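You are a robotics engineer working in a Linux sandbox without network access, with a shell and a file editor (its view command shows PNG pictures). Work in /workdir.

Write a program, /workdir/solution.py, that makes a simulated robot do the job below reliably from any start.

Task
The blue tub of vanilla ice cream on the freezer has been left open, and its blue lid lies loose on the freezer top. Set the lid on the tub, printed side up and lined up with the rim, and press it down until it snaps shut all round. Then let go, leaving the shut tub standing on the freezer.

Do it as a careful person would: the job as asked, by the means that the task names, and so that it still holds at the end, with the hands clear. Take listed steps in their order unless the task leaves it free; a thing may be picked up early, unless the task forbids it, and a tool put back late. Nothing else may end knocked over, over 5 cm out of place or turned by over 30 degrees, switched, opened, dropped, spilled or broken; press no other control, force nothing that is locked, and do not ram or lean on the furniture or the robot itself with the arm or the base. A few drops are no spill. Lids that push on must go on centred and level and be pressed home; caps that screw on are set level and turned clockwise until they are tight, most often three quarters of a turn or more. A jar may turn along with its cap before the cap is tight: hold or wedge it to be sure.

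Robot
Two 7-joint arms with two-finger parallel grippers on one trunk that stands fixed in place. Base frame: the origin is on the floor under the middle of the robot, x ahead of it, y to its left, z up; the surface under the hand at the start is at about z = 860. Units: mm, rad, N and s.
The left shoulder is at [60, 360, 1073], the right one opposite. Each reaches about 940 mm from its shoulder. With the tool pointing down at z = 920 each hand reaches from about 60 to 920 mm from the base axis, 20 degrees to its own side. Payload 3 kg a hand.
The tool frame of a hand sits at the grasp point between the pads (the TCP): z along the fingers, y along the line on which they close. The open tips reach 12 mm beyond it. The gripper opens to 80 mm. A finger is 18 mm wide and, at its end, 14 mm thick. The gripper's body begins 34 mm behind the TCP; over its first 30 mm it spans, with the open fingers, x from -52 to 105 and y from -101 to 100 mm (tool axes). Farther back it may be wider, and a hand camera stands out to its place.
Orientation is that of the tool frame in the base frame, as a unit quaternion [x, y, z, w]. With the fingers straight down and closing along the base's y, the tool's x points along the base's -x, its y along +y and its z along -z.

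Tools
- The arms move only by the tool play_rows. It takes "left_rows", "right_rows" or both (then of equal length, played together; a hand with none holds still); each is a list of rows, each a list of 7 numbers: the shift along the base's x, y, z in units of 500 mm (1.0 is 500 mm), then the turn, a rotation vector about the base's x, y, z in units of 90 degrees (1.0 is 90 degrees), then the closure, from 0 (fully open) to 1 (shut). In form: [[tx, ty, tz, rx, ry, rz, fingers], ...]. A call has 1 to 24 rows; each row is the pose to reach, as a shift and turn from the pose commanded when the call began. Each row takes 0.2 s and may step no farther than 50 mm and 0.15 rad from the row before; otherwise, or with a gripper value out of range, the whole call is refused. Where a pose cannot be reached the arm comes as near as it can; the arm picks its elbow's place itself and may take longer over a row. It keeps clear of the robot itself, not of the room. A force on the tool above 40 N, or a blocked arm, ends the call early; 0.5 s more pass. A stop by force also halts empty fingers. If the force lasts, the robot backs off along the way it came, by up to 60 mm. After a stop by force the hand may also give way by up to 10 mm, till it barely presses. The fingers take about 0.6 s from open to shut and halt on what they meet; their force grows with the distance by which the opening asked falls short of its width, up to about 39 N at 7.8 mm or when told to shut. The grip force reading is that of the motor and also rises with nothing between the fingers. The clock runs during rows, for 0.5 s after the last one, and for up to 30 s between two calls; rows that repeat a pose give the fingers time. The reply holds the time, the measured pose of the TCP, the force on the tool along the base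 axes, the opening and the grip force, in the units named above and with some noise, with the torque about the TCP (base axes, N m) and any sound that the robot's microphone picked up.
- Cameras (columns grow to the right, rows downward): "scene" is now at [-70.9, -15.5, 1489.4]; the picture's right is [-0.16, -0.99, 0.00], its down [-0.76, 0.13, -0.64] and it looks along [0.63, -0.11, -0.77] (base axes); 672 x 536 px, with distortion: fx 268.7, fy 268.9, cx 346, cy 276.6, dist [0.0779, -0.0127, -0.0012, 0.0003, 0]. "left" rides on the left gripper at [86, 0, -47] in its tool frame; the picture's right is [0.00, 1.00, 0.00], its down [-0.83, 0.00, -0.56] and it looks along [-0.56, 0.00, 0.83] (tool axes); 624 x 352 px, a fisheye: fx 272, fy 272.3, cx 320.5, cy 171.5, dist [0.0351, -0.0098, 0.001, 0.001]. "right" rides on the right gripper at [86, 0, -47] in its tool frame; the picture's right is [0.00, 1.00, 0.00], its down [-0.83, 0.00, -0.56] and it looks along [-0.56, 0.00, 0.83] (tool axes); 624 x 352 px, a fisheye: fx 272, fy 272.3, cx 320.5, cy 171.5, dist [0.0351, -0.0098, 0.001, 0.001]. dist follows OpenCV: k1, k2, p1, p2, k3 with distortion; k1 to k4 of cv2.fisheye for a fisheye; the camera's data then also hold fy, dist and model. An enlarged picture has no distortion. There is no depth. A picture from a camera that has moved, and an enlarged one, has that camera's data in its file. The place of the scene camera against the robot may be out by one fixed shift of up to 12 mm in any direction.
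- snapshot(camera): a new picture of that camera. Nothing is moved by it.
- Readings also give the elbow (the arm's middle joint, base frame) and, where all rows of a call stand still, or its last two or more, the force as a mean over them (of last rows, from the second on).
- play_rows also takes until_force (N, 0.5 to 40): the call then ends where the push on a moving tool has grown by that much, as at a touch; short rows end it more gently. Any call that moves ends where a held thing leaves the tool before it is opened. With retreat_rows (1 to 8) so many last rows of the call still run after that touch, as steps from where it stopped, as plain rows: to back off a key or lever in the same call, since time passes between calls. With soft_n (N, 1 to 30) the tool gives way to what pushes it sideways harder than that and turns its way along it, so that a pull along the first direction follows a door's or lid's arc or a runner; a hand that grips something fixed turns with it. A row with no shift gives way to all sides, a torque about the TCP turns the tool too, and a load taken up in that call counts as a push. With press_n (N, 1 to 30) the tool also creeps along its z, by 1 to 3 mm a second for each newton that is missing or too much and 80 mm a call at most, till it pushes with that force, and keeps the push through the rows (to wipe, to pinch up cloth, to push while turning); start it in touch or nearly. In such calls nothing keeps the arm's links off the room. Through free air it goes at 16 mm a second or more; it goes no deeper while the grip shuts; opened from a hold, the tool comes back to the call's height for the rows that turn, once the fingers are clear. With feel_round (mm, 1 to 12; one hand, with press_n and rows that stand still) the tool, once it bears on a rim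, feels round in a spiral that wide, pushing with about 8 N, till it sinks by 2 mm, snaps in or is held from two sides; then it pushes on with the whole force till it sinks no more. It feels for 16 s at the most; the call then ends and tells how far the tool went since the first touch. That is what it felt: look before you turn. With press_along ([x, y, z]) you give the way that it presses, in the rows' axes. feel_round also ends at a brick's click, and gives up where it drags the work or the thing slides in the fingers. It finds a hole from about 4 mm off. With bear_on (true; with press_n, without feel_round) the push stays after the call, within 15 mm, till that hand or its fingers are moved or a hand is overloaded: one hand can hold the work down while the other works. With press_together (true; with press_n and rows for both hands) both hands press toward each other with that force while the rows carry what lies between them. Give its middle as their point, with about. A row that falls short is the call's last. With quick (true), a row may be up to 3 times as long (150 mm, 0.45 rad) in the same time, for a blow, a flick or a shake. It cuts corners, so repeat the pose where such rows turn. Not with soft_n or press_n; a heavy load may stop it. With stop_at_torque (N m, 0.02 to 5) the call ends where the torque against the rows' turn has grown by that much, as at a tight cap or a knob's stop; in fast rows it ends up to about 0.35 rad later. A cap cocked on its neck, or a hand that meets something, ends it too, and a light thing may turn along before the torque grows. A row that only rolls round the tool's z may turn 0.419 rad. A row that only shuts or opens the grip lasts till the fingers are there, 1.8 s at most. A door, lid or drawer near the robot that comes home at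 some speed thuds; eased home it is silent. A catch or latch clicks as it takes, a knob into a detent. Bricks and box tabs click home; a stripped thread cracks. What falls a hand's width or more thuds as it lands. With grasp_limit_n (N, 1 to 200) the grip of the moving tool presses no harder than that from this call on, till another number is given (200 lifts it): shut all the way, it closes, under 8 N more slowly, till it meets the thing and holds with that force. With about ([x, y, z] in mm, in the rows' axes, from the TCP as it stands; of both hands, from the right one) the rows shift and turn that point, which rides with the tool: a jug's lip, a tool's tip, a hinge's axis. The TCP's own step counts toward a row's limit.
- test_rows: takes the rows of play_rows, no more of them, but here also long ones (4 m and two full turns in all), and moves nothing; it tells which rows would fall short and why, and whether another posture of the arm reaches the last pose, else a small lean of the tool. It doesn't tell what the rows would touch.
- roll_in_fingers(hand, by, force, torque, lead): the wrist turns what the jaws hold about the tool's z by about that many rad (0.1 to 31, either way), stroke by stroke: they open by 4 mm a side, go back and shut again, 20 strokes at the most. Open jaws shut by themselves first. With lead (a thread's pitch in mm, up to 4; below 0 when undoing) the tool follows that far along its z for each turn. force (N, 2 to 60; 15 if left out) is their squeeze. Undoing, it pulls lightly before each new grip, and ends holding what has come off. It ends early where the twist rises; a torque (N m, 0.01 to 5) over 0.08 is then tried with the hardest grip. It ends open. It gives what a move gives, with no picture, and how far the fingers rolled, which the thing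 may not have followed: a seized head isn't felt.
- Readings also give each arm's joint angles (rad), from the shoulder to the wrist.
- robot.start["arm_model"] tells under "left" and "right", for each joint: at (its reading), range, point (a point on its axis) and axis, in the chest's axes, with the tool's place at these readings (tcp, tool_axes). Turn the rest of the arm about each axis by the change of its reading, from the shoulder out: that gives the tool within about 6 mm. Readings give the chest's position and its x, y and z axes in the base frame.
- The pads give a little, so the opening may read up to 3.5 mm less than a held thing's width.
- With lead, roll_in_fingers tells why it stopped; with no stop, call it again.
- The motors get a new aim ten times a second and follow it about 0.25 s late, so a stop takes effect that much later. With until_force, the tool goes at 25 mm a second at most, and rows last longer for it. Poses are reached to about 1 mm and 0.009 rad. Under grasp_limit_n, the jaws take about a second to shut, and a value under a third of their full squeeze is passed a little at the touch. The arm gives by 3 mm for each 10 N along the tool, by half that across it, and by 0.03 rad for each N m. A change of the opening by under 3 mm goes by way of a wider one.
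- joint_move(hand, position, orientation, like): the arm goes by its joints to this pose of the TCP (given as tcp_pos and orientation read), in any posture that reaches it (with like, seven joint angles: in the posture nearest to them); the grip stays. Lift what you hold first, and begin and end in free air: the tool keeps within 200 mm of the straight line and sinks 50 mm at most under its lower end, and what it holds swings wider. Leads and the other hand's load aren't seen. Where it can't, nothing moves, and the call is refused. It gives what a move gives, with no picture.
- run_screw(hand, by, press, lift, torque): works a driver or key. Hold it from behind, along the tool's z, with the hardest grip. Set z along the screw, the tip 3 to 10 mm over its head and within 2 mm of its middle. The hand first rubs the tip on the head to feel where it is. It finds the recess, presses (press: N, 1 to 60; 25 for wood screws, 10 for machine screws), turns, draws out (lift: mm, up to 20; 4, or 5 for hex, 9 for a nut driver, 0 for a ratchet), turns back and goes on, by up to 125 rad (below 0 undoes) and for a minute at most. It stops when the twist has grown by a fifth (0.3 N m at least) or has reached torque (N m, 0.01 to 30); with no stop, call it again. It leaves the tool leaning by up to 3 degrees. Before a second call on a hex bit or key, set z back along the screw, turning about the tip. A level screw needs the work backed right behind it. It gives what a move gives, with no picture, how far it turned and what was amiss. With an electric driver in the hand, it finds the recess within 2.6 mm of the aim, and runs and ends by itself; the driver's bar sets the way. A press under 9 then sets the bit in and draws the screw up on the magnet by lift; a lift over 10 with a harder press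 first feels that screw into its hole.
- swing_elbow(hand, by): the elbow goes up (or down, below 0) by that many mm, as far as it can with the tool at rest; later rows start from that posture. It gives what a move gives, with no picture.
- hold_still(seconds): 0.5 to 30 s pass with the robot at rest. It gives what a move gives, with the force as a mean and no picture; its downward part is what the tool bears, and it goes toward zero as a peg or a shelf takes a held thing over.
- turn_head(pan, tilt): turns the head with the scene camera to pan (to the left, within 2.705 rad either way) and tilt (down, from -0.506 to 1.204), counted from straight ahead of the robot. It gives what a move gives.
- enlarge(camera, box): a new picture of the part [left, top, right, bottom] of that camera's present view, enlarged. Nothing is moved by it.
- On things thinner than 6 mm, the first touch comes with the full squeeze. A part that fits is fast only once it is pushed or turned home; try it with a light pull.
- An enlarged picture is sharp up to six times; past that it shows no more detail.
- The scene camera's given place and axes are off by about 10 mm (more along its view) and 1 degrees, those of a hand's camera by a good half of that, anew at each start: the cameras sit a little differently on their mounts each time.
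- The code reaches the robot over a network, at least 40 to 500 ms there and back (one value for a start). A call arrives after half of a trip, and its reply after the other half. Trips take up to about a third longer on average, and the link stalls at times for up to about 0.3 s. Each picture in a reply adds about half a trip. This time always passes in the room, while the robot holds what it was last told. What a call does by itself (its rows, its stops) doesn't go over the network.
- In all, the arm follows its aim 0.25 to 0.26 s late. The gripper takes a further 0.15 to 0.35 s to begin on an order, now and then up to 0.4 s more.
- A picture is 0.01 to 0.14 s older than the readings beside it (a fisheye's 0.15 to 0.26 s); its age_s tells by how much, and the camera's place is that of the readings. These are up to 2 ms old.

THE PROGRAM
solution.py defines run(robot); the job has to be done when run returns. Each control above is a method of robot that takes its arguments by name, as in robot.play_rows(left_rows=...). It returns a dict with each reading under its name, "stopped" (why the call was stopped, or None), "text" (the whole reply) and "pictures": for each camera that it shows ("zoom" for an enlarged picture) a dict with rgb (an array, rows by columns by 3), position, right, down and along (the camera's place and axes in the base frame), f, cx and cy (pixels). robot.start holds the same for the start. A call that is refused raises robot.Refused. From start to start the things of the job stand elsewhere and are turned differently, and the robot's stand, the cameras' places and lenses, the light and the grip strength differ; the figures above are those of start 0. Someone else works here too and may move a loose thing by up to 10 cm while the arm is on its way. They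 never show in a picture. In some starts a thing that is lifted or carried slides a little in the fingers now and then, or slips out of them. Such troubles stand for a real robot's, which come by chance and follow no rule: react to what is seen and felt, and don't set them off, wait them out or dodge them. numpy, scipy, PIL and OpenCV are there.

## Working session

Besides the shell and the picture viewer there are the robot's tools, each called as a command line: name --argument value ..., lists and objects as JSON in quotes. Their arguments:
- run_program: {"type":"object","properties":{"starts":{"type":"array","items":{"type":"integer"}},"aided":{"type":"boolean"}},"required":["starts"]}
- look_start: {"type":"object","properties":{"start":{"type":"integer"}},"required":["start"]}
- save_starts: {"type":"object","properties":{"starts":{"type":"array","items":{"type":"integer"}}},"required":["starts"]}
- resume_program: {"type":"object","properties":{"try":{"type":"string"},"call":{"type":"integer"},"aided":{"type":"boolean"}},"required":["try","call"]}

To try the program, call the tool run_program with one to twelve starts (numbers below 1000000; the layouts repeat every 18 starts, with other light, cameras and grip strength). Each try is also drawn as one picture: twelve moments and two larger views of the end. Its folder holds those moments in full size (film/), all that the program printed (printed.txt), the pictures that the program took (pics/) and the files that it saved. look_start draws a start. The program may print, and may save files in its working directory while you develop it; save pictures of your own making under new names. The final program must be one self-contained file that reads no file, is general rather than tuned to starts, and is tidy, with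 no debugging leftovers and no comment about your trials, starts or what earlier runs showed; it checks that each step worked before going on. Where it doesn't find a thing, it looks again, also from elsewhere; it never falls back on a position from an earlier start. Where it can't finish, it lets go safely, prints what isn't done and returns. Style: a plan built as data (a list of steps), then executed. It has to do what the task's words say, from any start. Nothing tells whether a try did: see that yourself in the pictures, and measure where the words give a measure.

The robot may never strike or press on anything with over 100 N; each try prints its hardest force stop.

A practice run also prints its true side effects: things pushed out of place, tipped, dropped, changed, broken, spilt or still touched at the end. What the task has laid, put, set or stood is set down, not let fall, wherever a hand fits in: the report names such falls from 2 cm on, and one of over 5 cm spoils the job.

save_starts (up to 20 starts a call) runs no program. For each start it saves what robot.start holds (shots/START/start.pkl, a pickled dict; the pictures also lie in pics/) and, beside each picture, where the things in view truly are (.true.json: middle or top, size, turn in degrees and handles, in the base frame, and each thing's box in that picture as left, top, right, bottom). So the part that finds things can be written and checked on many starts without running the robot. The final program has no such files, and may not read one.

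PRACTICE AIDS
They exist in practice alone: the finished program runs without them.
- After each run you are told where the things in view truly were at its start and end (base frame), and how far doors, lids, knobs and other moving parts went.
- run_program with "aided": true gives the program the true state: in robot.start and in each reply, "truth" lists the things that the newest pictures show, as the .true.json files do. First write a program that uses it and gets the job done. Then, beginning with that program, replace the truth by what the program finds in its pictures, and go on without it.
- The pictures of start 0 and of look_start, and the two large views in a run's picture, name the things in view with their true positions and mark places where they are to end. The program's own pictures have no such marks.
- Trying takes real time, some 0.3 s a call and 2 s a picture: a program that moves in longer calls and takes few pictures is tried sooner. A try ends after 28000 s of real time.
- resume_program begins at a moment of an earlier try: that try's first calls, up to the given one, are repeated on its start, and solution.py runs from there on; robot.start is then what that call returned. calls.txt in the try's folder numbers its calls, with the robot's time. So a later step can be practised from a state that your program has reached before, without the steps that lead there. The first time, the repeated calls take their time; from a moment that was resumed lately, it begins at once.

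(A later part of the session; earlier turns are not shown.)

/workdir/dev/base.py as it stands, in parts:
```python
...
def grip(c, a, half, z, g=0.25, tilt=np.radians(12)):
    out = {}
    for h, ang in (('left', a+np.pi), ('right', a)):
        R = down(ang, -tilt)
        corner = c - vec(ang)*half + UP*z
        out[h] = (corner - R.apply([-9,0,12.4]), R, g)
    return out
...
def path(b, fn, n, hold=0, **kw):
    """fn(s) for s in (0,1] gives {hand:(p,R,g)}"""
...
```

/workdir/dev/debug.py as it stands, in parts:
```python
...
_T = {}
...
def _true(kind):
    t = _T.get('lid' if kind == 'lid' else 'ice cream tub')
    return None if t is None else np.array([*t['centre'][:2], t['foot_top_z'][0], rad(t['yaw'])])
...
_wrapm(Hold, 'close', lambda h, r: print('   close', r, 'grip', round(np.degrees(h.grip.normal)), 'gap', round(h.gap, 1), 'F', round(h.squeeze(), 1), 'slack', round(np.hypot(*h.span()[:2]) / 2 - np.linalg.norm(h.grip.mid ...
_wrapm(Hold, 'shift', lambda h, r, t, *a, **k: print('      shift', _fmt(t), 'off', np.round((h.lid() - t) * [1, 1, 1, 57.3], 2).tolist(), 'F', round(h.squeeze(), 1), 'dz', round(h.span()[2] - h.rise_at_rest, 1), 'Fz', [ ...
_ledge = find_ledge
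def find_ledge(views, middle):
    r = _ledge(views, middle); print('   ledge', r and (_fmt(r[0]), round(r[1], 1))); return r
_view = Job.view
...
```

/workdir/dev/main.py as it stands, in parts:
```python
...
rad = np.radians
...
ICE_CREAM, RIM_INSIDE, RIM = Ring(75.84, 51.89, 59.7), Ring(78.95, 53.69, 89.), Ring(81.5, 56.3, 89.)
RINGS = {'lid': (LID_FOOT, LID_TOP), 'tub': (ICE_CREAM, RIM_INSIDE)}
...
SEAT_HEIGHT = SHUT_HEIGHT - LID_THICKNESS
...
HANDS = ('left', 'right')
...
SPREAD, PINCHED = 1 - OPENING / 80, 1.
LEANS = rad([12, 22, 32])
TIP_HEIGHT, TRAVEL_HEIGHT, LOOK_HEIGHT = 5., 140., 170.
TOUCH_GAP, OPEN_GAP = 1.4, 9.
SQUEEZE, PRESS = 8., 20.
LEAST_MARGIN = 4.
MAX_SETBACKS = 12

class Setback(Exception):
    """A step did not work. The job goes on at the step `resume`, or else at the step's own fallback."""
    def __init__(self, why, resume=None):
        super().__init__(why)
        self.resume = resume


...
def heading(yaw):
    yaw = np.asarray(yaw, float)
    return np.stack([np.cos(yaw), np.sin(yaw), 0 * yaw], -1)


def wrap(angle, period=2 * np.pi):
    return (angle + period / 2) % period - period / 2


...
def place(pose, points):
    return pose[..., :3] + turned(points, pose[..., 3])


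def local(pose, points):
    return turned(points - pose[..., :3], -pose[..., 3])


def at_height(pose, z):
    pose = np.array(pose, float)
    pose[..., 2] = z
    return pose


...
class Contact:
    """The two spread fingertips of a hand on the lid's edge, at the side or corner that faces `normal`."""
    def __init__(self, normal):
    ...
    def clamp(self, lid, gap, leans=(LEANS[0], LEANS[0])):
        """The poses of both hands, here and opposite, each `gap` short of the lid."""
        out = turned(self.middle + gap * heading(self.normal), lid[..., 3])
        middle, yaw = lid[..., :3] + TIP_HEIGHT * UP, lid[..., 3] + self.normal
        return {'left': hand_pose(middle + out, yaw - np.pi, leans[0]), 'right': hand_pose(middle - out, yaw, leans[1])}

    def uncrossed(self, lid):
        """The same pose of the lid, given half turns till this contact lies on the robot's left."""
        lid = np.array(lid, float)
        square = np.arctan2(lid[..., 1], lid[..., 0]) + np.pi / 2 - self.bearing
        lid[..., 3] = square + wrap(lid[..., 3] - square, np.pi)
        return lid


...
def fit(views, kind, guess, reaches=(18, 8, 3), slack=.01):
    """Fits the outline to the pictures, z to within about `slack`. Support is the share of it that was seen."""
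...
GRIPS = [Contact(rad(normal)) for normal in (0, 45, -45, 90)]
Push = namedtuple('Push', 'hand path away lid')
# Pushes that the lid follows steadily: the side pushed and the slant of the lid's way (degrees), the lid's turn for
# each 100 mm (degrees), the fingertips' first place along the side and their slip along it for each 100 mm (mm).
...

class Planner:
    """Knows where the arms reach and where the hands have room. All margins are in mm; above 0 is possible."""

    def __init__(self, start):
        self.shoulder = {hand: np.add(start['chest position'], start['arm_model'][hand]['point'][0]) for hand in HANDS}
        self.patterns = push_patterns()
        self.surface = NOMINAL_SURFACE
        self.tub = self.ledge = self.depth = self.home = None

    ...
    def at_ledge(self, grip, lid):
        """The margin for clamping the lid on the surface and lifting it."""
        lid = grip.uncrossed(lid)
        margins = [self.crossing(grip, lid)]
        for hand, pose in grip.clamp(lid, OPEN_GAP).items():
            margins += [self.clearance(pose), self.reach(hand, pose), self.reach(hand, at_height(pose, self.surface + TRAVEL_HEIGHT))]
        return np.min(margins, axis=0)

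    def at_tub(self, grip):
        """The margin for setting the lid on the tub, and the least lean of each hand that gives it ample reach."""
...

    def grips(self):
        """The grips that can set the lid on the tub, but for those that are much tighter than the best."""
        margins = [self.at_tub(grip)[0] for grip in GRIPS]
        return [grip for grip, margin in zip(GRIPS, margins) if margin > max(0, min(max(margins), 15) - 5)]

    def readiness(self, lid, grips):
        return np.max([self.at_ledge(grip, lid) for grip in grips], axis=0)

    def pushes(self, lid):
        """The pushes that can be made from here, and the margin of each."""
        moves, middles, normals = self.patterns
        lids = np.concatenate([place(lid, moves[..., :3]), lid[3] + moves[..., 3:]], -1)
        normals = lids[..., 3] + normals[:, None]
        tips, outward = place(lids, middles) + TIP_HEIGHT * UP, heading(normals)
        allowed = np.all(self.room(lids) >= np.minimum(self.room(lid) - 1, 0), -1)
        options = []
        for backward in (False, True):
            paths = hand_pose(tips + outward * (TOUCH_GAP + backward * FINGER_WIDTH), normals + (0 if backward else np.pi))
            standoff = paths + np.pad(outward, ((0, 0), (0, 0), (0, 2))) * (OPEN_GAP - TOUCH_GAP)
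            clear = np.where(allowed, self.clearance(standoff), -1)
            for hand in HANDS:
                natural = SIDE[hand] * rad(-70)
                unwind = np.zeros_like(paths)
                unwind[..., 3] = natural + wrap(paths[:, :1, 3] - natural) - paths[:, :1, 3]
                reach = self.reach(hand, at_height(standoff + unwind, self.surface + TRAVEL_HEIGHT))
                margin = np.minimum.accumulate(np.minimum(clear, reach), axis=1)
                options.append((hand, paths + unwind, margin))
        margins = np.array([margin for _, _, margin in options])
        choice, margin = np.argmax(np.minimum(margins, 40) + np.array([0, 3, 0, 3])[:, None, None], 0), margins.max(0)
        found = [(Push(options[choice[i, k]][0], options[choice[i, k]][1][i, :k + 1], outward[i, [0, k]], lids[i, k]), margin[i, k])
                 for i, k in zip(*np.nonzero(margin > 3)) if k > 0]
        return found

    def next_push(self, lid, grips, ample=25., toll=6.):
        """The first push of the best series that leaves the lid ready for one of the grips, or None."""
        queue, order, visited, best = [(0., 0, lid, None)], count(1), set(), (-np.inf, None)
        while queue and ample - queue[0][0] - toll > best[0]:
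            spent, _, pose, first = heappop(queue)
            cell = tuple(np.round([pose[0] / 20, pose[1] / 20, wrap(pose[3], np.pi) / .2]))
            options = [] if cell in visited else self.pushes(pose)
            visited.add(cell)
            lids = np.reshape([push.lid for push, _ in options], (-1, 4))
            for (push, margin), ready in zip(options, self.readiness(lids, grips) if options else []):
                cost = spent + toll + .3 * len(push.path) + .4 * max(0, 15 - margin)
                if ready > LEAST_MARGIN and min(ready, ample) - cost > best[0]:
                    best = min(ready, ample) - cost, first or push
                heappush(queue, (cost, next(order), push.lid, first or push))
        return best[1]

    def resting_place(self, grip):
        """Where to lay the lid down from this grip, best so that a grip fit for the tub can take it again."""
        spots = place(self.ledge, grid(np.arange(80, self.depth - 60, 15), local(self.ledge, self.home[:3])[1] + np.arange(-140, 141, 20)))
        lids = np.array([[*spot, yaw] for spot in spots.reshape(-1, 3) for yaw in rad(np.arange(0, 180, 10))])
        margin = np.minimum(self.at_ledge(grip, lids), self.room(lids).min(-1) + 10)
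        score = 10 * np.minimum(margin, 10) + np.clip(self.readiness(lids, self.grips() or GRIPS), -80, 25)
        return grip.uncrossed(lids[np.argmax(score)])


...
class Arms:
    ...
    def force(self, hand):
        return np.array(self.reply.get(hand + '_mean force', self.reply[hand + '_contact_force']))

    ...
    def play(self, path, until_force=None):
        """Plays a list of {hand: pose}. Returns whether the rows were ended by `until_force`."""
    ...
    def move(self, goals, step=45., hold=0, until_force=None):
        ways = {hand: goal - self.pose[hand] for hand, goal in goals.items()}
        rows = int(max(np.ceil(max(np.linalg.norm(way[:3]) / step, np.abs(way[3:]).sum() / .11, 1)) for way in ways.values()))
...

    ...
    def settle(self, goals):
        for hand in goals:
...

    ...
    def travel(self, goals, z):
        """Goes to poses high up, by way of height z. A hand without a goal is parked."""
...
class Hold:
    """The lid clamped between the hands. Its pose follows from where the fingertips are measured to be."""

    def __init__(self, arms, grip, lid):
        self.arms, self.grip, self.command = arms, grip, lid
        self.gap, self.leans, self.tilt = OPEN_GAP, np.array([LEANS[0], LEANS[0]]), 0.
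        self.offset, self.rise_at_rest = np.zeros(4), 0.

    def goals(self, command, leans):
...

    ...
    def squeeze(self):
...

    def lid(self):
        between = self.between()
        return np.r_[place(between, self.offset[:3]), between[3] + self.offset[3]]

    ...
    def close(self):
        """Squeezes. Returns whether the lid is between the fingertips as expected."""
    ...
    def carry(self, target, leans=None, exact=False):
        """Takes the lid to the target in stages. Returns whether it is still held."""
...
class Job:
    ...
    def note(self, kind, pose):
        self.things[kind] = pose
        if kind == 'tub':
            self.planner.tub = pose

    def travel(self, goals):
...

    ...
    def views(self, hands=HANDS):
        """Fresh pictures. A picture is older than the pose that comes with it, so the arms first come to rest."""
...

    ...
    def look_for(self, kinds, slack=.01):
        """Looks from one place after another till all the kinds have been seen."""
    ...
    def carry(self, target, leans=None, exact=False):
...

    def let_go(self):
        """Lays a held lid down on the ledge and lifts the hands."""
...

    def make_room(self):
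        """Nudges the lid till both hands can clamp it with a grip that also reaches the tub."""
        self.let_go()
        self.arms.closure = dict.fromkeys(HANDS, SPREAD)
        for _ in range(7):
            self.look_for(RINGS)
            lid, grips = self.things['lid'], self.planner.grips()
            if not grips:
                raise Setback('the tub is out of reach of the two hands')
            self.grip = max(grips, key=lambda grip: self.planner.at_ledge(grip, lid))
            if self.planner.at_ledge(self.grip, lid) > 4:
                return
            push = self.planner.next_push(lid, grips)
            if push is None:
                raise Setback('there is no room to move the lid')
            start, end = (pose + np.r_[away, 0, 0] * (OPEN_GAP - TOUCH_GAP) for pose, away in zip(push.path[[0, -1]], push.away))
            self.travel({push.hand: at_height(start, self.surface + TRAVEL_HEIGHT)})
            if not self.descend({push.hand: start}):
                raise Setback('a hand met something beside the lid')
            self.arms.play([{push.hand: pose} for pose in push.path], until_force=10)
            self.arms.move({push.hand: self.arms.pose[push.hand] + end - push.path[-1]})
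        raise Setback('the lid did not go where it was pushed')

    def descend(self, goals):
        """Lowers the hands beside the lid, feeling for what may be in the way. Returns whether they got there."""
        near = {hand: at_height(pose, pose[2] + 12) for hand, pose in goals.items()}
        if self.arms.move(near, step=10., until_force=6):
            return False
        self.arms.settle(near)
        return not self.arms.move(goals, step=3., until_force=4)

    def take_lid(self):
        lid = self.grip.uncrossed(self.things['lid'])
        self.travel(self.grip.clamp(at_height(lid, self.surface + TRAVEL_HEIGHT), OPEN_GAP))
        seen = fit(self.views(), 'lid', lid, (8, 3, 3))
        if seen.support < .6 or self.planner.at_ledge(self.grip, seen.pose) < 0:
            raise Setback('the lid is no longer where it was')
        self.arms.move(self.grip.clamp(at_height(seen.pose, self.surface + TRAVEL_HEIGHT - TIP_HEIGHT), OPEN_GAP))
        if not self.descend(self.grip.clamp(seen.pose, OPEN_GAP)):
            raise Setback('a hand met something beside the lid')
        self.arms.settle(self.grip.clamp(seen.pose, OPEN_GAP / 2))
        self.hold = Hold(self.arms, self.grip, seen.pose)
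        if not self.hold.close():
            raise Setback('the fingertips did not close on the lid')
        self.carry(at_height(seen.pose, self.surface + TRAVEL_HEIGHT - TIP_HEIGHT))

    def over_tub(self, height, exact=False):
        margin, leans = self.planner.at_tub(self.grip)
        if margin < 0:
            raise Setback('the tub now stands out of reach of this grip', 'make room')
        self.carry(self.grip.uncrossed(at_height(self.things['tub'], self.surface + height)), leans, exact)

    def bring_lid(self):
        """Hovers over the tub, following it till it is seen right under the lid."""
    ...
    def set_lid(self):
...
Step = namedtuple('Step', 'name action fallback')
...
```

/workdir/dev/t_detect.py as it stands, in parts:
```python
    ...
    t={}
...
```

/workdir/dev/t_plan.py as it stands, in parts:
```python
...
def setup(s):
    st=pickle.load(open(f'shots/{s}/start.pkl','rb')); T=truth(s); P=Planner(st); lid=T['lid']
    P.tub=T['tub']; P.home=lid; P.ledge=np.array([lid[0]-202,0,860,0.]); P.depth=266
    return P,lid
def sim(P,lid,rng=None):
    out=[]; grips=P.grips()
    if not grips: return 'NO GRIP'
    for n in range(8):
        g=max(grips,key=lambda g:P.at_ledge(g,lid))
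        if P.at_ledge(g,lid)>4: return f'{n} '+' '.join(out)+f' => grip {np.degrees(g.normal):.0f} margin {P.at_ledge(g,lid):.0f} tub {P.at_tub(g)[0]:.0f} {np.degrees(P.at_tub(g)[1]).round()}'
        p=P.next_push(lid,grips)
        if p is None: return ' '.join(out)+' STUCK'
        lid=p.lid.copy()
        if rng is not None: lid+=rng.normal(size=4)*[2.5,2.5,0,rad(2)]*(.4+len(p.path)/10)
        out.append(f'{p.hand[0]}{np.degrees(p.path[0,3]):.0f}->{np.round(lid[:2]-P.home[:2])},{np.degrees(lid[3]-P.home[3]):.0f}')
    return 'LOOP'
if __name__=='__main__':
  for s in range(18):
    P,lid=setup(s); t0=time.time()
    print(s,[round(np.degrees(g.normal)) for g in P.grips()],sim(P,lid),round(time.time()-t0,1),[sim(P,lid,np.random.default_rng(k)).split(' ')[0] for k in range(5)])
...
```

```bash
cd /workdir && python - <<'EOF'
s=open('dev/main.py').read()
def between(a,b,new):
    global s
    i=s.index(a); j=s.index(b,i); s=s[:i]+new+s[j:]
def rep(a,b):
    global s
    assert s.count(a)==1,(a,s.count(a))
    s=s.replace(a,b)
between("# Pushes that the lid","class Planner:",'''# Pushes that the lid follows steadily: the side pushed and the slant of the lid's way (degrees), then
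# for each 100 mm of that way the lid's turn (degrees) and the fingertips' slip along the side (mm).
STEADY_PUSHES = ((0, 0, 0, 0), (0, 15, 0, 0),
                 (45, -30, 0, 0), (45, -15, 0, 0), (45, 0, -14, 0), (45, 15, -28, 0),
                 (90, 0, 0, 0), (90, 0, 14, 0), (90, 0, 28, 0), (90, 7, 0, 13), (90, 4, -25, 19))


def push_patterns():
    """All steady pushes in the lid's frame: along each the lid's poses and the contact's middle, then its normal."""
    mirrored = {((side + sign * normal) % 360, *(sign * value for value in rest))
                for normal, *rest in STEADY_PUSHES for side in (0, 180) for sign in (1, -1)}
    lengths, patterns = np.arange(0., 151., 15.), []
    for normal, slant, bend, slip in sorted(mirrored):
        turn = rad(bend) * lengths / 100
        shift = heading(rad(normal + 180 + slant) + turn / 2) * (lengths * np.sinc(turn / 2 / np.pi))[:, None]
        middles = Contact(rad(normal)).middle + np.outer(slip * lengths / 100, heading(rad(normal - 90)))
        patterns.append((np.c_[shift, turn], middles, rad(normal)))
    return [np.array(part) for part in zip(*patterns)]


''')
rep("LEAST_MARGIN = 4.\n","LEAST_MARGIN, AMPLE_MARGIN, PUSH_TOLL, REGRIP_TOLL = 4., 25., 6., 16.\n")
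between("    def readiness(","    def pushes(",'''    def merits(self, lid):
        """How well each grip can take the lid. One that is not fit for the tub can only lay it down in a better place."""
        fit_for_tub, margins = self.grips(), np.array([self.at_ledge(grip, lid) for grip in GRIPS]).T
        tolls = [0 if grip in fit_for_tub else REGRIP_TOLL for grip in GRIPS]
        return np.where(margins > LEAST_MARGIN, np.minimum(margins, AMPLE_MARGIN) - tolls, -np.inf)

''')
between("    def next_push(","    def resting_place(",'''    def next_push(self, lid):
        """The first push of the best series that makes room for a grip, or None if no series is worth making."""
        queue, order, visited, best = [(0., 0, lid, None)], count(1), set(), (self.merits(lid).max(), None)
        while queue and AMPLE_MARGIN - queue[0][0] - PUSH_TOLL > best[0]:
            spent, _, pose, first = heappop(queue)
            cell = tuple(np.round([pose[0] / 20, pose[1] / 20, wrap(pose[3], np.pi) / .2]))
            pushes = [] if cell in visited else self.pushes(pose)
            visited.add(cell)
            for push, merit in zip(pushes, self.merits(np.reshape([push.lid for push in pushes], (-1, 4))).max(-1)):
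                cost = spent + PUSH_TOLL + .3 * len(push.path) + .4 * max(0, 15 - push.margin)
                if merit - cost > best[0]:
                    best = merit - cost, first or push
                heappush(queue, (cost, next(order), push.lid, first or push))
        return best[1]

''')
rep("'hand path away lid'","'hand path away lid margin'")
rep('''"""The pushes that can be made from here, and the margin of each."""''','''"""The pushes that can be made from here, each with the hand and the way round that suit it best."""''')
between("        found = [(Push(options","    def next_push(",'''        return [Push(options[choice[i, k]][0], options[choice[i, k]][1][i, :k + 1], outward[i, [0, k]], lids[i, k], margin[i, k])
                for i, k in zip(*np.nonzero(margin > 3)) if k > 0]

''')
rep("np.clip(self.readiness(lids, self.grips() or GRIPS), -80, 25)","np.maximum(self.merits(lids).max(-1), 0)")
rep('''    def __init__(self, arms, grip, lid):
        self.arms, self.grip, self.command = arms, grip, lid
        self.gap, self.leans, self.tilt = OPEN_GAP, np.array([LEANS[0], LEANS[0]]), 0.''','''    def __init__(self, arms, grip, lid, leans):
        self.arms, self.grip, self.command, self.leans = arms, grip, lid, leans
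        self.gap, self.tilt = OPEN_GAP, 0.''')
rep("    def lid(self):\n","""    def support(self):
        return sum(self.arms.force(hand)[2] for hand in HANDS)

    def lid(self):
""")
between("    def make_room(self):","    def descend(",'''    def make_room(self):
        """Moves the lid about till both hands can clamp it with a grip that also reaches the tub."""
        self.arms.closure = dict.fromkeys(HANDS, SPREAD)
        for _ in range(8):
            self.let_go()
            self.look_for(RINGS)
            if not self.planner.grips():
                raise Setback('the tub is out of reach of the two hands')
            push, merits = self.planner.next_push(self.things['lid']), self.planner.merits(self.things['lid'])
            if push:
                self.nudge(push)
            elif np.isinf(merits.max()):
                raise Setback('there is no room to move the lid')
            else:
                self.grip = GRIPS[np.argmax(merits)]
                if self.grip in self.planner.grips():
                    return
                self.take_lid()
        raise Setback('the lid did not go where it was moved')

    def nudge(self, push):
        start, end = (pose + np.r_[away, 0, 0] * (OPEN_GAP - TOUCH_GAP) for pose, away in zip(push.path[[0, -1]], push.away))
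        self.travel({push.hand: at_height(start, self.surface + TRAVEL_HEIGHT)})
        self.descend({push.hand: start})
        self.arms.play([{push.hand: pose} for pose in push.path], until_force=10)
        self.arms.move({push.hand: self.arms.pose[push.hand] + end - push.path[-1]})
        self.note('lid', push.lid)

''')
between("    def descend(","    def over_tub(",'''    def descend(self, goals):
        """Lowers the hands beside the lid, feeling for what may be in the way."""
        near = {hand: at_height(pose, pose[2] + 12) for hand, pose in goals.items()}
        if not self.arms.move(near, step=10., until_force=6):
            self.arms.settle(near)
            if not self.arms.move(goals, step=3., until_force=4):
                return
        raise Setback('a hand met something beside the lid')

    def take_lid(self):
        """Clamps the lid and lifts it, from the freezer top or else from where it has missed its seat on the rim."""
        lid = self.grip.uncrossed(self.things['lid'])
        on_rim = lid[2] > self.surface + RIM.z / 2
        leans = self.planner.at_tub(self.grip)[1] if on_rim else LEANS[[0, 0]]
        high = self.surface + (CHECK_HEIGHT if on_rim else TRAVEL_HEIGHT) - TIP_HEIGHT
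        self.arms.closure = dict.fromkeys(HANDS, SPREAD)
        self.travel(self.grip.clamp(at_height(lid, high), OPEN_GAP, leans))
        lid, support = fit(self.views(), 'lid', lid, (8, 3, 3), 3. if on_rim else .01)
        if support < .5 or not (on_rim or self.planner.at_ledge(self.grip, lid) > 0):
            raise Setback('the lid is no longer where it was')
        self.arms.move(self.grip.clamp(at_height(lid, high), OPEN_GAP, leans))
        self.descend(self.grip.clamp(lid, OPEN_GAP, leans))
        self.arms.settle(self.grip.clamp(lid, OPEN_GAP / 2, leans))
        self.hold = Hold(self.arms, self.grip, lid, leans)
        if not self.hold.close():
            raise Setback('the fingertips did not close on the lid')
        self.carry(at_height(lid, self.surface + TRAVEL_HEIGHT - TIP_HEIGHT))

''')
rep("TIP_HEIGHT, TRAVEL_HEIGHT, LOOK_HEIGHT = 5., 140., 170.","TIP_HEIGHT, TRAVEL_HEIGHT, LOOK_HEIGHT, CHECK_HEIGHT = 5., 140., 170., 200.")
open('dev/main.py','w').write(s)

t=open('dev/t_plan.py').read()
i=t.index("def sim("); j=t.index("if __name__")
t=t[:i]+'''def sim(P,lid,rng=None):
    out=[]; grips=P.grips()
    if not grips: return 'NO GRIP'
    for n in range(8):
        p=P.next_push(lid); m=P.merits(lid)
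        if p is None:
            if np.isinf(m.max()): return ' '.join(out)+' STUCK'
            g=GRIPS[np.argmax(m)]
            if g in grips: return f'{n} '+' '.join(out)+f' => grip {np.degrees(g.normal):.0f} margin {P.at_ledge(g,lid):.0f} tub {P.at_tub(g)[0]:.0f} {np.degrees(P.at_tub(g)[1]).round()}'
            m0=P.at_ledge(g,lid); lid=P.resting_place(g); out.append(f'LIFT{np.degrees(g.normal):.0f}({m0:.0f},{P.at_ledge(g,lid):.0f})->{np.round(lid[:2]-P.home[:2])},{np.degrees(lid[3]):.0f}'); continue
        lid=p.lid.copy()
        if rng is not None: lid+=rng.normal(size=4)*[2.5,2.5,0,rad(2)]*(.4+len(p.path)/10)
        out.append(f'{p.hand[0]}{np.degrees(p.path[0,3]):.0f}({p.margin:.0f})->{np.round(lid[:2]-P.home[:2])},{np.degrees(lid[3]-P.home[3]):.0f}')
    return 'LOOP'
'''+t[j:]
open('dev/t_plan.py','w').write(t)
EOF
python dev/t_plan.py
```

```text
Still running in the background as job /tmp/bash_jobs.1000/b6f5f7de87e5 (pid 3306).
```

```bash
cd /workdir; cat /tmp/bash_jobs.1000/b6f5f7de87e5/stdout /tmp/bash_jobs.1000/b6f5f7de87e5/stderr; cat /tmp/bash_jobs.1000/b6f5f7de87e5/rc 2>/dev/null; ps aux | grep t_plan | head -3; grep -n "def merits" -A6 dev/main.py; grep -n "def next_push" -A18 dev/main.py
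```

```text
0 [0, -45] 1 r0(14)->[-113.  -34.],34 => grip 0 margin 36 tub 91 [12. 12.] 0.0 ['1', '1', '1', '1', '1']
1 [45, 90] 5 r180(22)->[-104.  -13.],0 r0(34)->[-60. -18.],0 r180(25)->[-119.  -10.],-17 r-17(28)->[-23. -52.],-17 r28(8)->[ -77. -103.],-17 => grip 45 margin 30 tub 33 [12. 12.] 62.1 ['5', '5', '5', '4', '6']
2 [0, 45, 90] 1 r180(96)->[-74.   7.],-19 => grip 45 margin 30 tub 129 [12. 12.] 0.0 ['1', '1', '1', '1', '1']
3 [0, 45] 1 r180(36)->[-60.  -4.],8 => grip 0 margin 25 tub 81 [12. 12.] 0.0 ['1', '1', '1', '1', '1']
4 [0, 45] 1 r180(83)->[-73.  14.],-21 => grip 45 margin 32 tub 121 [12. 12.] 0.0 ['1', '1', '1', '1', '1']
5 [90] 2 r135(79)->[-66.  60.],-25 r155(95)->[-104.   84.],-38 => grip 90 margin 26 tub 47 [12. 12.] 2.5 ['2', '2', '2', '2', '2']
6 [0, -45] 2 r90(33)->[-12. -43.],0 r180(19)->[-86. -50.],19 => grip 0 margin 31 tub 42 [12. 12.] 0.7 ['2', '2', '2', '2', '2']
7 [45] 1 r180(21)->[-73.  14.],-21 => grip 45 margin 32 tub 69 [12. 12.] 0.0 ['1', '1', '1', '1', '1']
8 [90] 2 r0(14)->[-125.  -43.],38 r83(209)->[-120.  -29.],42 => grip 90 margin 20 tub 116 [12. 12.] 7.2 ['2', '3', '3', '3', '2']
9 [-45] LOOP 34.6 ['LOOP', '3', '3', '4', '4']
10 [0, -45] 1 r180(76)->[-75.  -7.],10 => grip 0 margin 35 tub 74 [12. 12.] 0.0 ['1', '1', '1', '1', '1']
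11 [45] 1 r180(36)->[-73.  14.],-21 => grip 45 margin 32 tub 78 [12. 12.] 0.1 ['1', '1', '1', '1', '1']
12 [45] 2 r-45(39)->[-20.  22.],-4 r-4(17)->[-125.   30.],-4 => grip 45 margin 28 tub 48 [12. 12.] 0.5 ['2', '2', '2', '2', '2']
13 [-45, 90] 1 r0(31)->[-125.  -43.],38 => grip -45 margin 40 tub 52 [12. 12.] 0.0 ['1', '1', '1', '1', '1']
14 [0, -45] 1 r180(48)->[-45.   5.],0 => grip 0 margin 30 tub 14 [12. 32.] 0.0 ['1', '1', '1', '1', '1']
15 [-45, 90] 1 r0(48)->[-87. -19.],25 => grip -45 margin 32 tub 49 [12. 12.] 0.1 ['1', '1', '1', '1', '1']
16 [-45] 1 r180(36)->[-74.  -7.],19 => grip -45 margin 30 tub 51 [12. 12.] 0.0 ['1', '1', '1', '1', '1']
17 [-45, 90] 2 r90(16)->[-19. -72.],0 r0(23)->[-122.  -89.],26 => grip -45 margin 32 tub 31 [12. 12.] 0.8 ['2', '2', '2', '2', '2']
(40, 11, 4)
0
agent     3436  0.0  0.0   4320  2684 ?        S    22:59   0:00 grep t_plan
395:    def merits(self, lid):
396-        """How well each grip can take the lid. One that is not fit for the tub can only lay it down in a better place."""
397-        fit_for_tub, margins = self.grips(), np.array([self.at_ledge(grip, lid) for grip in GRIPS]).T
398-        tolls = [0 if grip in fit_for_tub else REGRIP_TOLL for grip in GRIPS]
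399-        return np.where(margins > LEAST_MARGIN, np.minimum(margins, AMPLE_MARGIN) - tolls, -np.inf)
400-
401-    def pushes(self, lid):
425:    def next_push(self, lid):
426-        """The first push of the best series that makes room for a grip, or None if no series is worth making."""
427-        queue, order, visited, best = [(0., 0, lid, None)], count(1), set(), (self.merits(lid).max(), None)
428-        while queue and AMPLE_MARGIN - queue[0][0] - PUSH_TOLL > best[0]:
429-            spent, _, pose, first = heappop(queue)
430-            cell = tuple(np.round([pose[0] / 20, pose[1] / 20, wrap(pose[3], np.pi) / .2]))
431-            pushes = [] if cell in visited else self.pushes(pose)
432-            visited.add(cell)
433-            for push, merit in zip(pushes, self.merits(np.reshape([push.lid for push in pushes], (-1, 4))).max(-1)):
434-                cost = spent + PUSH_TOLL + .3 * len(push.path) + .4 * max(0, 15 - push.margin)
435-                if merit - cost > best[0]:
436-                    best = merit - cost, first or push
437-                heappush(queue, (cost, next(order), push.lid, first or push))
438-        return best[1]
439-
440-    def resting_place(self, grip):
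441-        """Where to lay the lid down from this grip, best so that a grip fit for the tub can take it again."""
442-        spots = place(self.ledge, grid(np.arange(80, self.depth - 60, 15), local(self.ledge, self.home[:3])[1] + np.arange(-140, 141, 20)))
443-        lids = np.array([[*spot, yaw] for spot in spots.reshape(-1, 3) for yaw in rad(np.arange(0, 180, 10))])
```

```bash
cd /workdir && cat > dev/ed.py <<'EOF'
class Ed:
    def __init__(s,path='/workdir/dev/main.py'): s.path=path; s.s=open(path).read()
    def between(s,a,b,new):
        i=s.s.index(a); j=s.s.index(b,i); s.s=s.s[:i]+new+s.s[j:]
    def rep(s,a,b,n=1):
        assert s.s.count(a)==n or (n==0 and s.s.count(a)),(a,s.s.count(a))
        s.s=s.s.replace(a,b)
    def save(s): open(s.path,'w').write(s.s)
EOF
python - <<'EOF'
import sys; sys.path.insert(0,'dev')
from ed import Ed
e=Ed()
e.between("    def grips(self):","    def pushes(",'''    def set_tub(self, tub):
        """Notes the grips that can set the lid on the tub, but for those that are much tighter than the best."""
        self.tub = tub
        margins = [self.at_tub(grip)[0] for grip in GRIPS]
        self.grips = [grip for grip, margin in zip(GRIPS, margins) if margin > max(0, min(max(margins), 15) - 5)]

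    def merits(self, lid):
        """How well each grip can take the lid. One that is not fit for the tub can only lay it down in a better place."""
        margins = np.array([self.at_ledge(grip, lid) for grip in GRIPS]).T
        tolls = [0 if grip in self.grips else REGRIP_TOLL for grip in GRIPS]
        return np.where(margins > LEAST_MARGIN, np.minimum(margins, AMPLE_MARGIN) - tolls, -np.inf)

''')
e.rep("self.tub = self.ledge = self.depth = self.home = None","self.tub = self.grips = self.ledge = self.depth = self.home = None")
e.rep("self.planner.tub = pose","self.planner.set_tub(pose)")
e.rep("self.planner.grips()","self.planner.grips",0)
e.rep("while queue and AMPLE_MARGIN - queue[0][0] - PUSH_TOLL > best[0]:","while queue and AMPLE_MARGIN - queue[0][0] - PUSH_TOLL > best[0] and (len(visited) < 80 or np.isinf(best[0])):")
e.rep('''            pushes = [] if cell in visited else self.pushes(pose)
            visited.add(cell)
''','''            if cell in visited:
                continue
            visited.add(cell)
            pushes = self.pushes(pose)
''')
e.save()
t=Ed('dev/t_plan.py'); t.rep("P.grips()","P.grips",0); t.rep("P.tub=T['tub']","P.set_tub(T['tub'])"); t.rep("return 'LOOP'","return 'LOOP '+' '.join(out)"); t.rep("for s in range(18):","for s in (map(int,sys.argv[1:]) if sys.argv[1:] else range(18)):"); t.save()
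EOF
timeout 300 python dev/t_plan.py 1 9 8 5
```

```text
1 [45, 90] 5 r180(22)->[-104.  -13.],0 r0(34)->[-30. -22.],0 r180(36)->[-119.  -33.],0 r-45(11)->[-100. -105.],0 r135(187)->[-124.  -89.],-8 => grip 45 margin 25 tub 33 [12. 12.] 2.8 ['5', '6', '6', '4', '5']
9 [-45] LOOP r-45(31)->[-25.  17.],-8 r-8(11)->[-115.   19.],-8 LIFT45(25,31)->[-122. -140.],60 LIFT45(31,31)->[-122. -140.],60 LIFT45(31,31)->[-122. -140.],60 LIFT45(31,31)->[-122. -140.],60 LIFT45(31,31)->[-122. -140.],60 LIFT45(31,31)->[-122. -140.],60 6.3 ['LOOP', '3', '3', '4', 'LOOP']
8 [90] 2 r0(14)->[-125.  -43.],38 r83(209)->[-120.  -29.],42 => grip 90 margin 20 tub 116 [12. 12.] 0.7 ['2', '3', '3', '3', '2']
5 [90] 2 r135(79)->[-66.  60.],-25 r155(95)->[-104.   84.],-38 => grip 90 margin 26 tub 47 [12. 12.] 1.1 ['2', '2', '2', '2', '2']
(40, 11, 4)
```

```bash
cd /workdir && python - <<'EOF'
import sys; sys.path.insert(0,'dev')
from ed import Ed
e=Ed()
e.between("    def merits(self, lid):","    def pushes(",'''    def readiness(self, lid):
        """The margin, up to an ample one, that the best of those grips has for taking the lid."""
        return np.minimum(np.max([self.at_ledge(grip, lid) for grip in self.grips or GRIPS], axis=0), AMPLE_MARGIN)

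''')
e.between("    def next_push(","    def resting_place(",'''    def next_push(self, lid):
        """The first push of the best series that makes room for a grip, or None if no series is worth making."""
        def merit(lids):
            margin = self.readiness(lids)
            return np.where(margin > LEAST_MARGIN, margin, -np.inf)

        queue, order, visited, best, choice = [(0., 0, lid, None)], count(1), set(), merit(lid), None
        while queue and (np.isinf(best) or len(visited) < 150 and AMPLE_MARGIN - queue[0][0] - PUSH_TOLL > best):
            spent, _, pose, first = heappop(queue)
            cell = tuple(np.round([pose[0] / 20, pose[1] / 20, wrap(pose[3], np.pi) / .2]))
            if cell in visited:
                continue
            visited.add(cell)
            pushes = self.pushes(pose)
            for push, gain in zip(pushes, merit(np.reshape([push.lid for push in pushes], (-1, 4)))):
                cost = spent + PUSH_TOLL + .3 * len(push.path) + .4 * max(0, 15 - push.margin)
                if gain - cost > best:
                    best, choice = gain - cost, first or push
                heappush(queue, (cost, next(order), push.lid, first or push))
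        return choice

''')
e.rep("LEAST_MARGIN, AMPLE_MARGIN, PUSH_TOLL, REGRIP_TOLL = 4., 25., 6., 16.","LEAST_MARGIN, AMPLE_MARGIN, PUSH_TOLL = 4., 20., 6.")
e.rep("np.maximum(self.merits(lids).max(-1), 0)","np.maximum(self.readiness(lids), -80)")
e.between("    def make_room(self):","    def nudge(",'''    def make_room(self):
        """Nudges the lid till both hands can clamp it with a grip that also reaches the tub."""
        self.let_go()
        self.arms.closure = dict.fromkeys(HANDS, SPREAD)
        for _ in range(9):
            self.look_for(RINGS)
            if not self.planner.grips:
                raise Setback('the tub is out of reach of the two hands')
            push = self.planner.next_push(self.things['lid'])
            if push is None:
                break
            self.nudge(push)
        self.grip = max(self.planner.grips, key=lambda grip: self.planner.at_ledge(grip, self.things['lid']))
        if self.planner.at_ledge(self.grip, self.things['lid']) < LEAST_MARGIN:
            raise Setback('the hands have no room beside the lid')

''')
e.save()
t=Ed('dev/t_plan.py')
t.between("def sim(","if __name__",'''def sim(P,lid,rng=None):
    out=[]; grips=P.grips
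    if not grips: return 'NO GRIP'
    for n in range(9):
        p=P.next_push(lid)
        if p is None:
            g=max(grips,key=lambda g:P.at_ledge(g,lid))
            if P.at_ledge(g,lid)<4: return ' '.join(out)+' STUCK'
            return f'{n} '+' '.join(out)+f' => grip {np.degrees(g.normal):.0f} margin {P.at_ledge(g,lid):.0f} tub {P.at_tub(g)[0]:.0f} {np.degrees(P.at_tub(g)[1]).round()}'
        lid=p.lid.copy()
        if rng is not None: lid+=rng.normal(size=4)*[2.5,2.5,0,rad(2)]*(.4+len(p.path)/10)
        out.append(f'{p.hand[0]}{np.degrees(p.path[0,3]):.0f}({p.margin:.0f})->{np.round(lid[:2]-P.home[:2])},{np.degrees(lid[3]-P.home[3]):.0f}')
    return 'LOOP '+' '.join(out)
'''); t.save()
EOF
timeout 500 python dev/t_plan.py
```

```text
0 [0, -45] 1 r0(14)->[-100.  -26.],29 => grip 0 margin 22 tub 91 [12. 12.] 0.0 ['1', '2', '2', '1', '1']
1 [45, 90] 4 r180(22)->[-104.  -13.],0 r0(34)->[-30. -22.],0 r180(36)->[-119.  -33.],0 r-45(11)->[-115.  -47.],0 => grip 45 margin 15 tub 33 [12. 12.] 3.0 ['3', '5', '5', '4', '5']
2 [0, 45, 90] 1 r180(96)->[-75.   7.],-10 => grip 45 margin 20 tub 129 [12. 12.] 0.0 ['1', '1', '1', '1', '1']
3 [0, 45] 1 r180(36)->[-45.  -5.],0 => grip 0 margin 25 tub 81 [12. 12.] 0.0 ['1', '1', '1', '1', '1']
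4 [0, 45] 1 r180(83)->[-73.  14.],-21 => grip 45 margin 32 tub 121 [12. 12.] 0.0 ['1', '1', '1', '1', '1']
5 [90] 1 r180(36)->[-125.   43.],-38 => grip 90 margin 18 tub 47 [12. 12.] 0.0 ['1', '1', '1', '1', '2']
6 [0, -45] 2 r90(33)->[-12. -43.],0 r180(19)->[-86. -50.],19 => grip 0 margin 31 tub 42 [12. 12.] 0.3 ['2', '2', '2', '2', '2']
7 [45] 1 r180(21)->[-73.  14.],-21 => grip 45 margin 32 tub 69 [12. 12.] 0.0 ['1', '1', '1', '1', '1']
8 [90] 2 r0(14)->[-125.  -43.],38 r83(209)->[-120.  -29.],42 => grip 90 margin 20 tub 116 [12. 12.] 0.3 ['2', '3', '3', '2', '2']
9 [-45] 4 r-45(31)->[-25.  17.],-8 r172(6)->[-115.   20.],4 r139(24)->[-72. -22.],-4 r41(26)->[-122.  -56.],13 => grip -45 margin 20 tub 38 [12. 12.] 3.2 ['4', '4', '5', '4', '4']
10 [0, -45] 1 r180(76)->[-75.  -7.],10 => grip 0 margin 35 tub 74 [12. 12.] 0.0 ['1', '1', '1', '1', '1']
11 [45] 1 r180(36)->[-73.  14.],-21 => grip 45 margin 32 tub 78 [12. 12.] 0.0 ['1', '1', '1', '1', '1']
12 [45] 2 r-45(39)->[-20.  22.],-4 r-4(17)->[-110.   18.],-4 => grip 45 margin 20 tub 48 [12. 12.] 0.4 ['2', '2', '2', '2', '2']
13 [-45, 90] 1 r0(31)->[-113.  -34.],34 => grip -45 margin 20 tub 52 [12. 12.] 0.0 ['1', '2', '1', '1', '1']
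14 [0, -45] 1 r180(48)->[-45.   5.],0 => grip 0 margin 30 tub 14 [12. 32.] 0.0 ['1', '1', '1', '1', '1']
15 [-45, 90] 1 r0(48)->[-89. -11.],22 => grip -45 margin 22 tub 49 [12. 12.] 0.0 ['1', '1', '1', '1', '1']
16 [-45] 1 r180(36)->[-74.  -7.],19 => grip -45 margin 30 tub 51 [12. 12.] 0.0 ['1', '1', '1', '1', '1']
17 [-45, 90] 2 r-45(32)->[-47.  37.],-17 r163(32)->[-116.   65.],-36 => grip 90 margin 21 tub 45 [12. 12.] 0.7 ['2', '2', '2', '2', '2']
(40, 11, 4)
```

```bash
cd /workdir && cat > dev/exp_seat.py <<'EOF'

def _state(job, tag):
    job.robot.snapshot(camera='scene'); l, t = _T['lid'], _T['ice cream tub']
    d = local(_true('tub'), _true('lid')[:3])
    print(f"   >> {tag}: lid-tub {d[:2].round(1)} yaw {wrap(l['yaw']-t['yaw'],180):.0f} z {l['foot_top_z']} tilt {l['tilt']} | tub {t['centre'][:2]} {t['yaw']} | Fz {job.hold.support():.1f} sq {job.hold.squeeze():.1f} handz {job.hold.lid()[2]-job.surface:.1f} snapped {job.arms.snapped}")
def _exp(job):
    for err in ((0,0,0),(2.5,0,0),(0,2.5,0),(0,0,2.5),(-2,-2,-2),(-4,0,0),(0,-4,0),(0,0,-4)):
        job.bring_lid()
        tub = job.things['tub'].copy()
        job.things['tub'] = np.r_[place(tub, np.array([err[0], err[1], 0.])), tub[3] + rad(err[2])]
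        print('ERR', err)
        job.over_tub(RIM.z + 8); job.over_tub(RIM.z + 2.5, exact=True); _state(job, 'above')
        h = job.hold; seat = job.grip.uncrossed(at_height(job.things['tub'], job.surface + SEAT_HEIGHT + .8))
        h.shift(seat, step=1.5); _state(job, 'down')
        if h.support() > 2.5 or _T['lid']['foot_top_z'][1] > 956:
            a = np.linspace(0, 4 * np.pi, 19)[1:]; r = np.minimum(a / np.pi, 1) * 3
            path = [h.command + np.r_[k * heading(x), rad(1.5) * np.sin(1.5 * x)] for x, k in zip(a, r)] + [h.command] * 3
            job.arms.play([h.goals(p, h.leans) for p in path]); _state(job, 'spiral')
        job.things['tub'] = tub
        if job.arms.snapped: return
        job.carry(at_height(h.lid(), job.surface + 110)); _state(job, 'up')
    job.set_lid()
PLAN = PLAN[:5] + [Step('exp', _exp, 'end'), PLAN[-1]]
EOF
python - <<'EOF'
import sys; sys.path.insert(0,'/workdir/dev')
from ed import Ed
d=Ed('/workdir/dev/debug.py')
d.rep("r or ''))\n","r or '') if VERBOSE else 0)\n")
d.rep("_T = {}\n","_T = {}\nVERBOSE = False\n")
d.rep("[round(h.arms.force(x)[2], 1) for x in HANDS]","[float(round(h.arms.force(x)[2], 1)) for x in HANDS]")
d.rep("round(r[1], 1))","float(round(r[1], 1)))")
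d.save()
EOF
cat dev/main.py dev/debug.py dev/exp_seat.py > solution.py && python -c "import ast;ast.parse(open('solution.py').read())"
```

```text
(no output)
```

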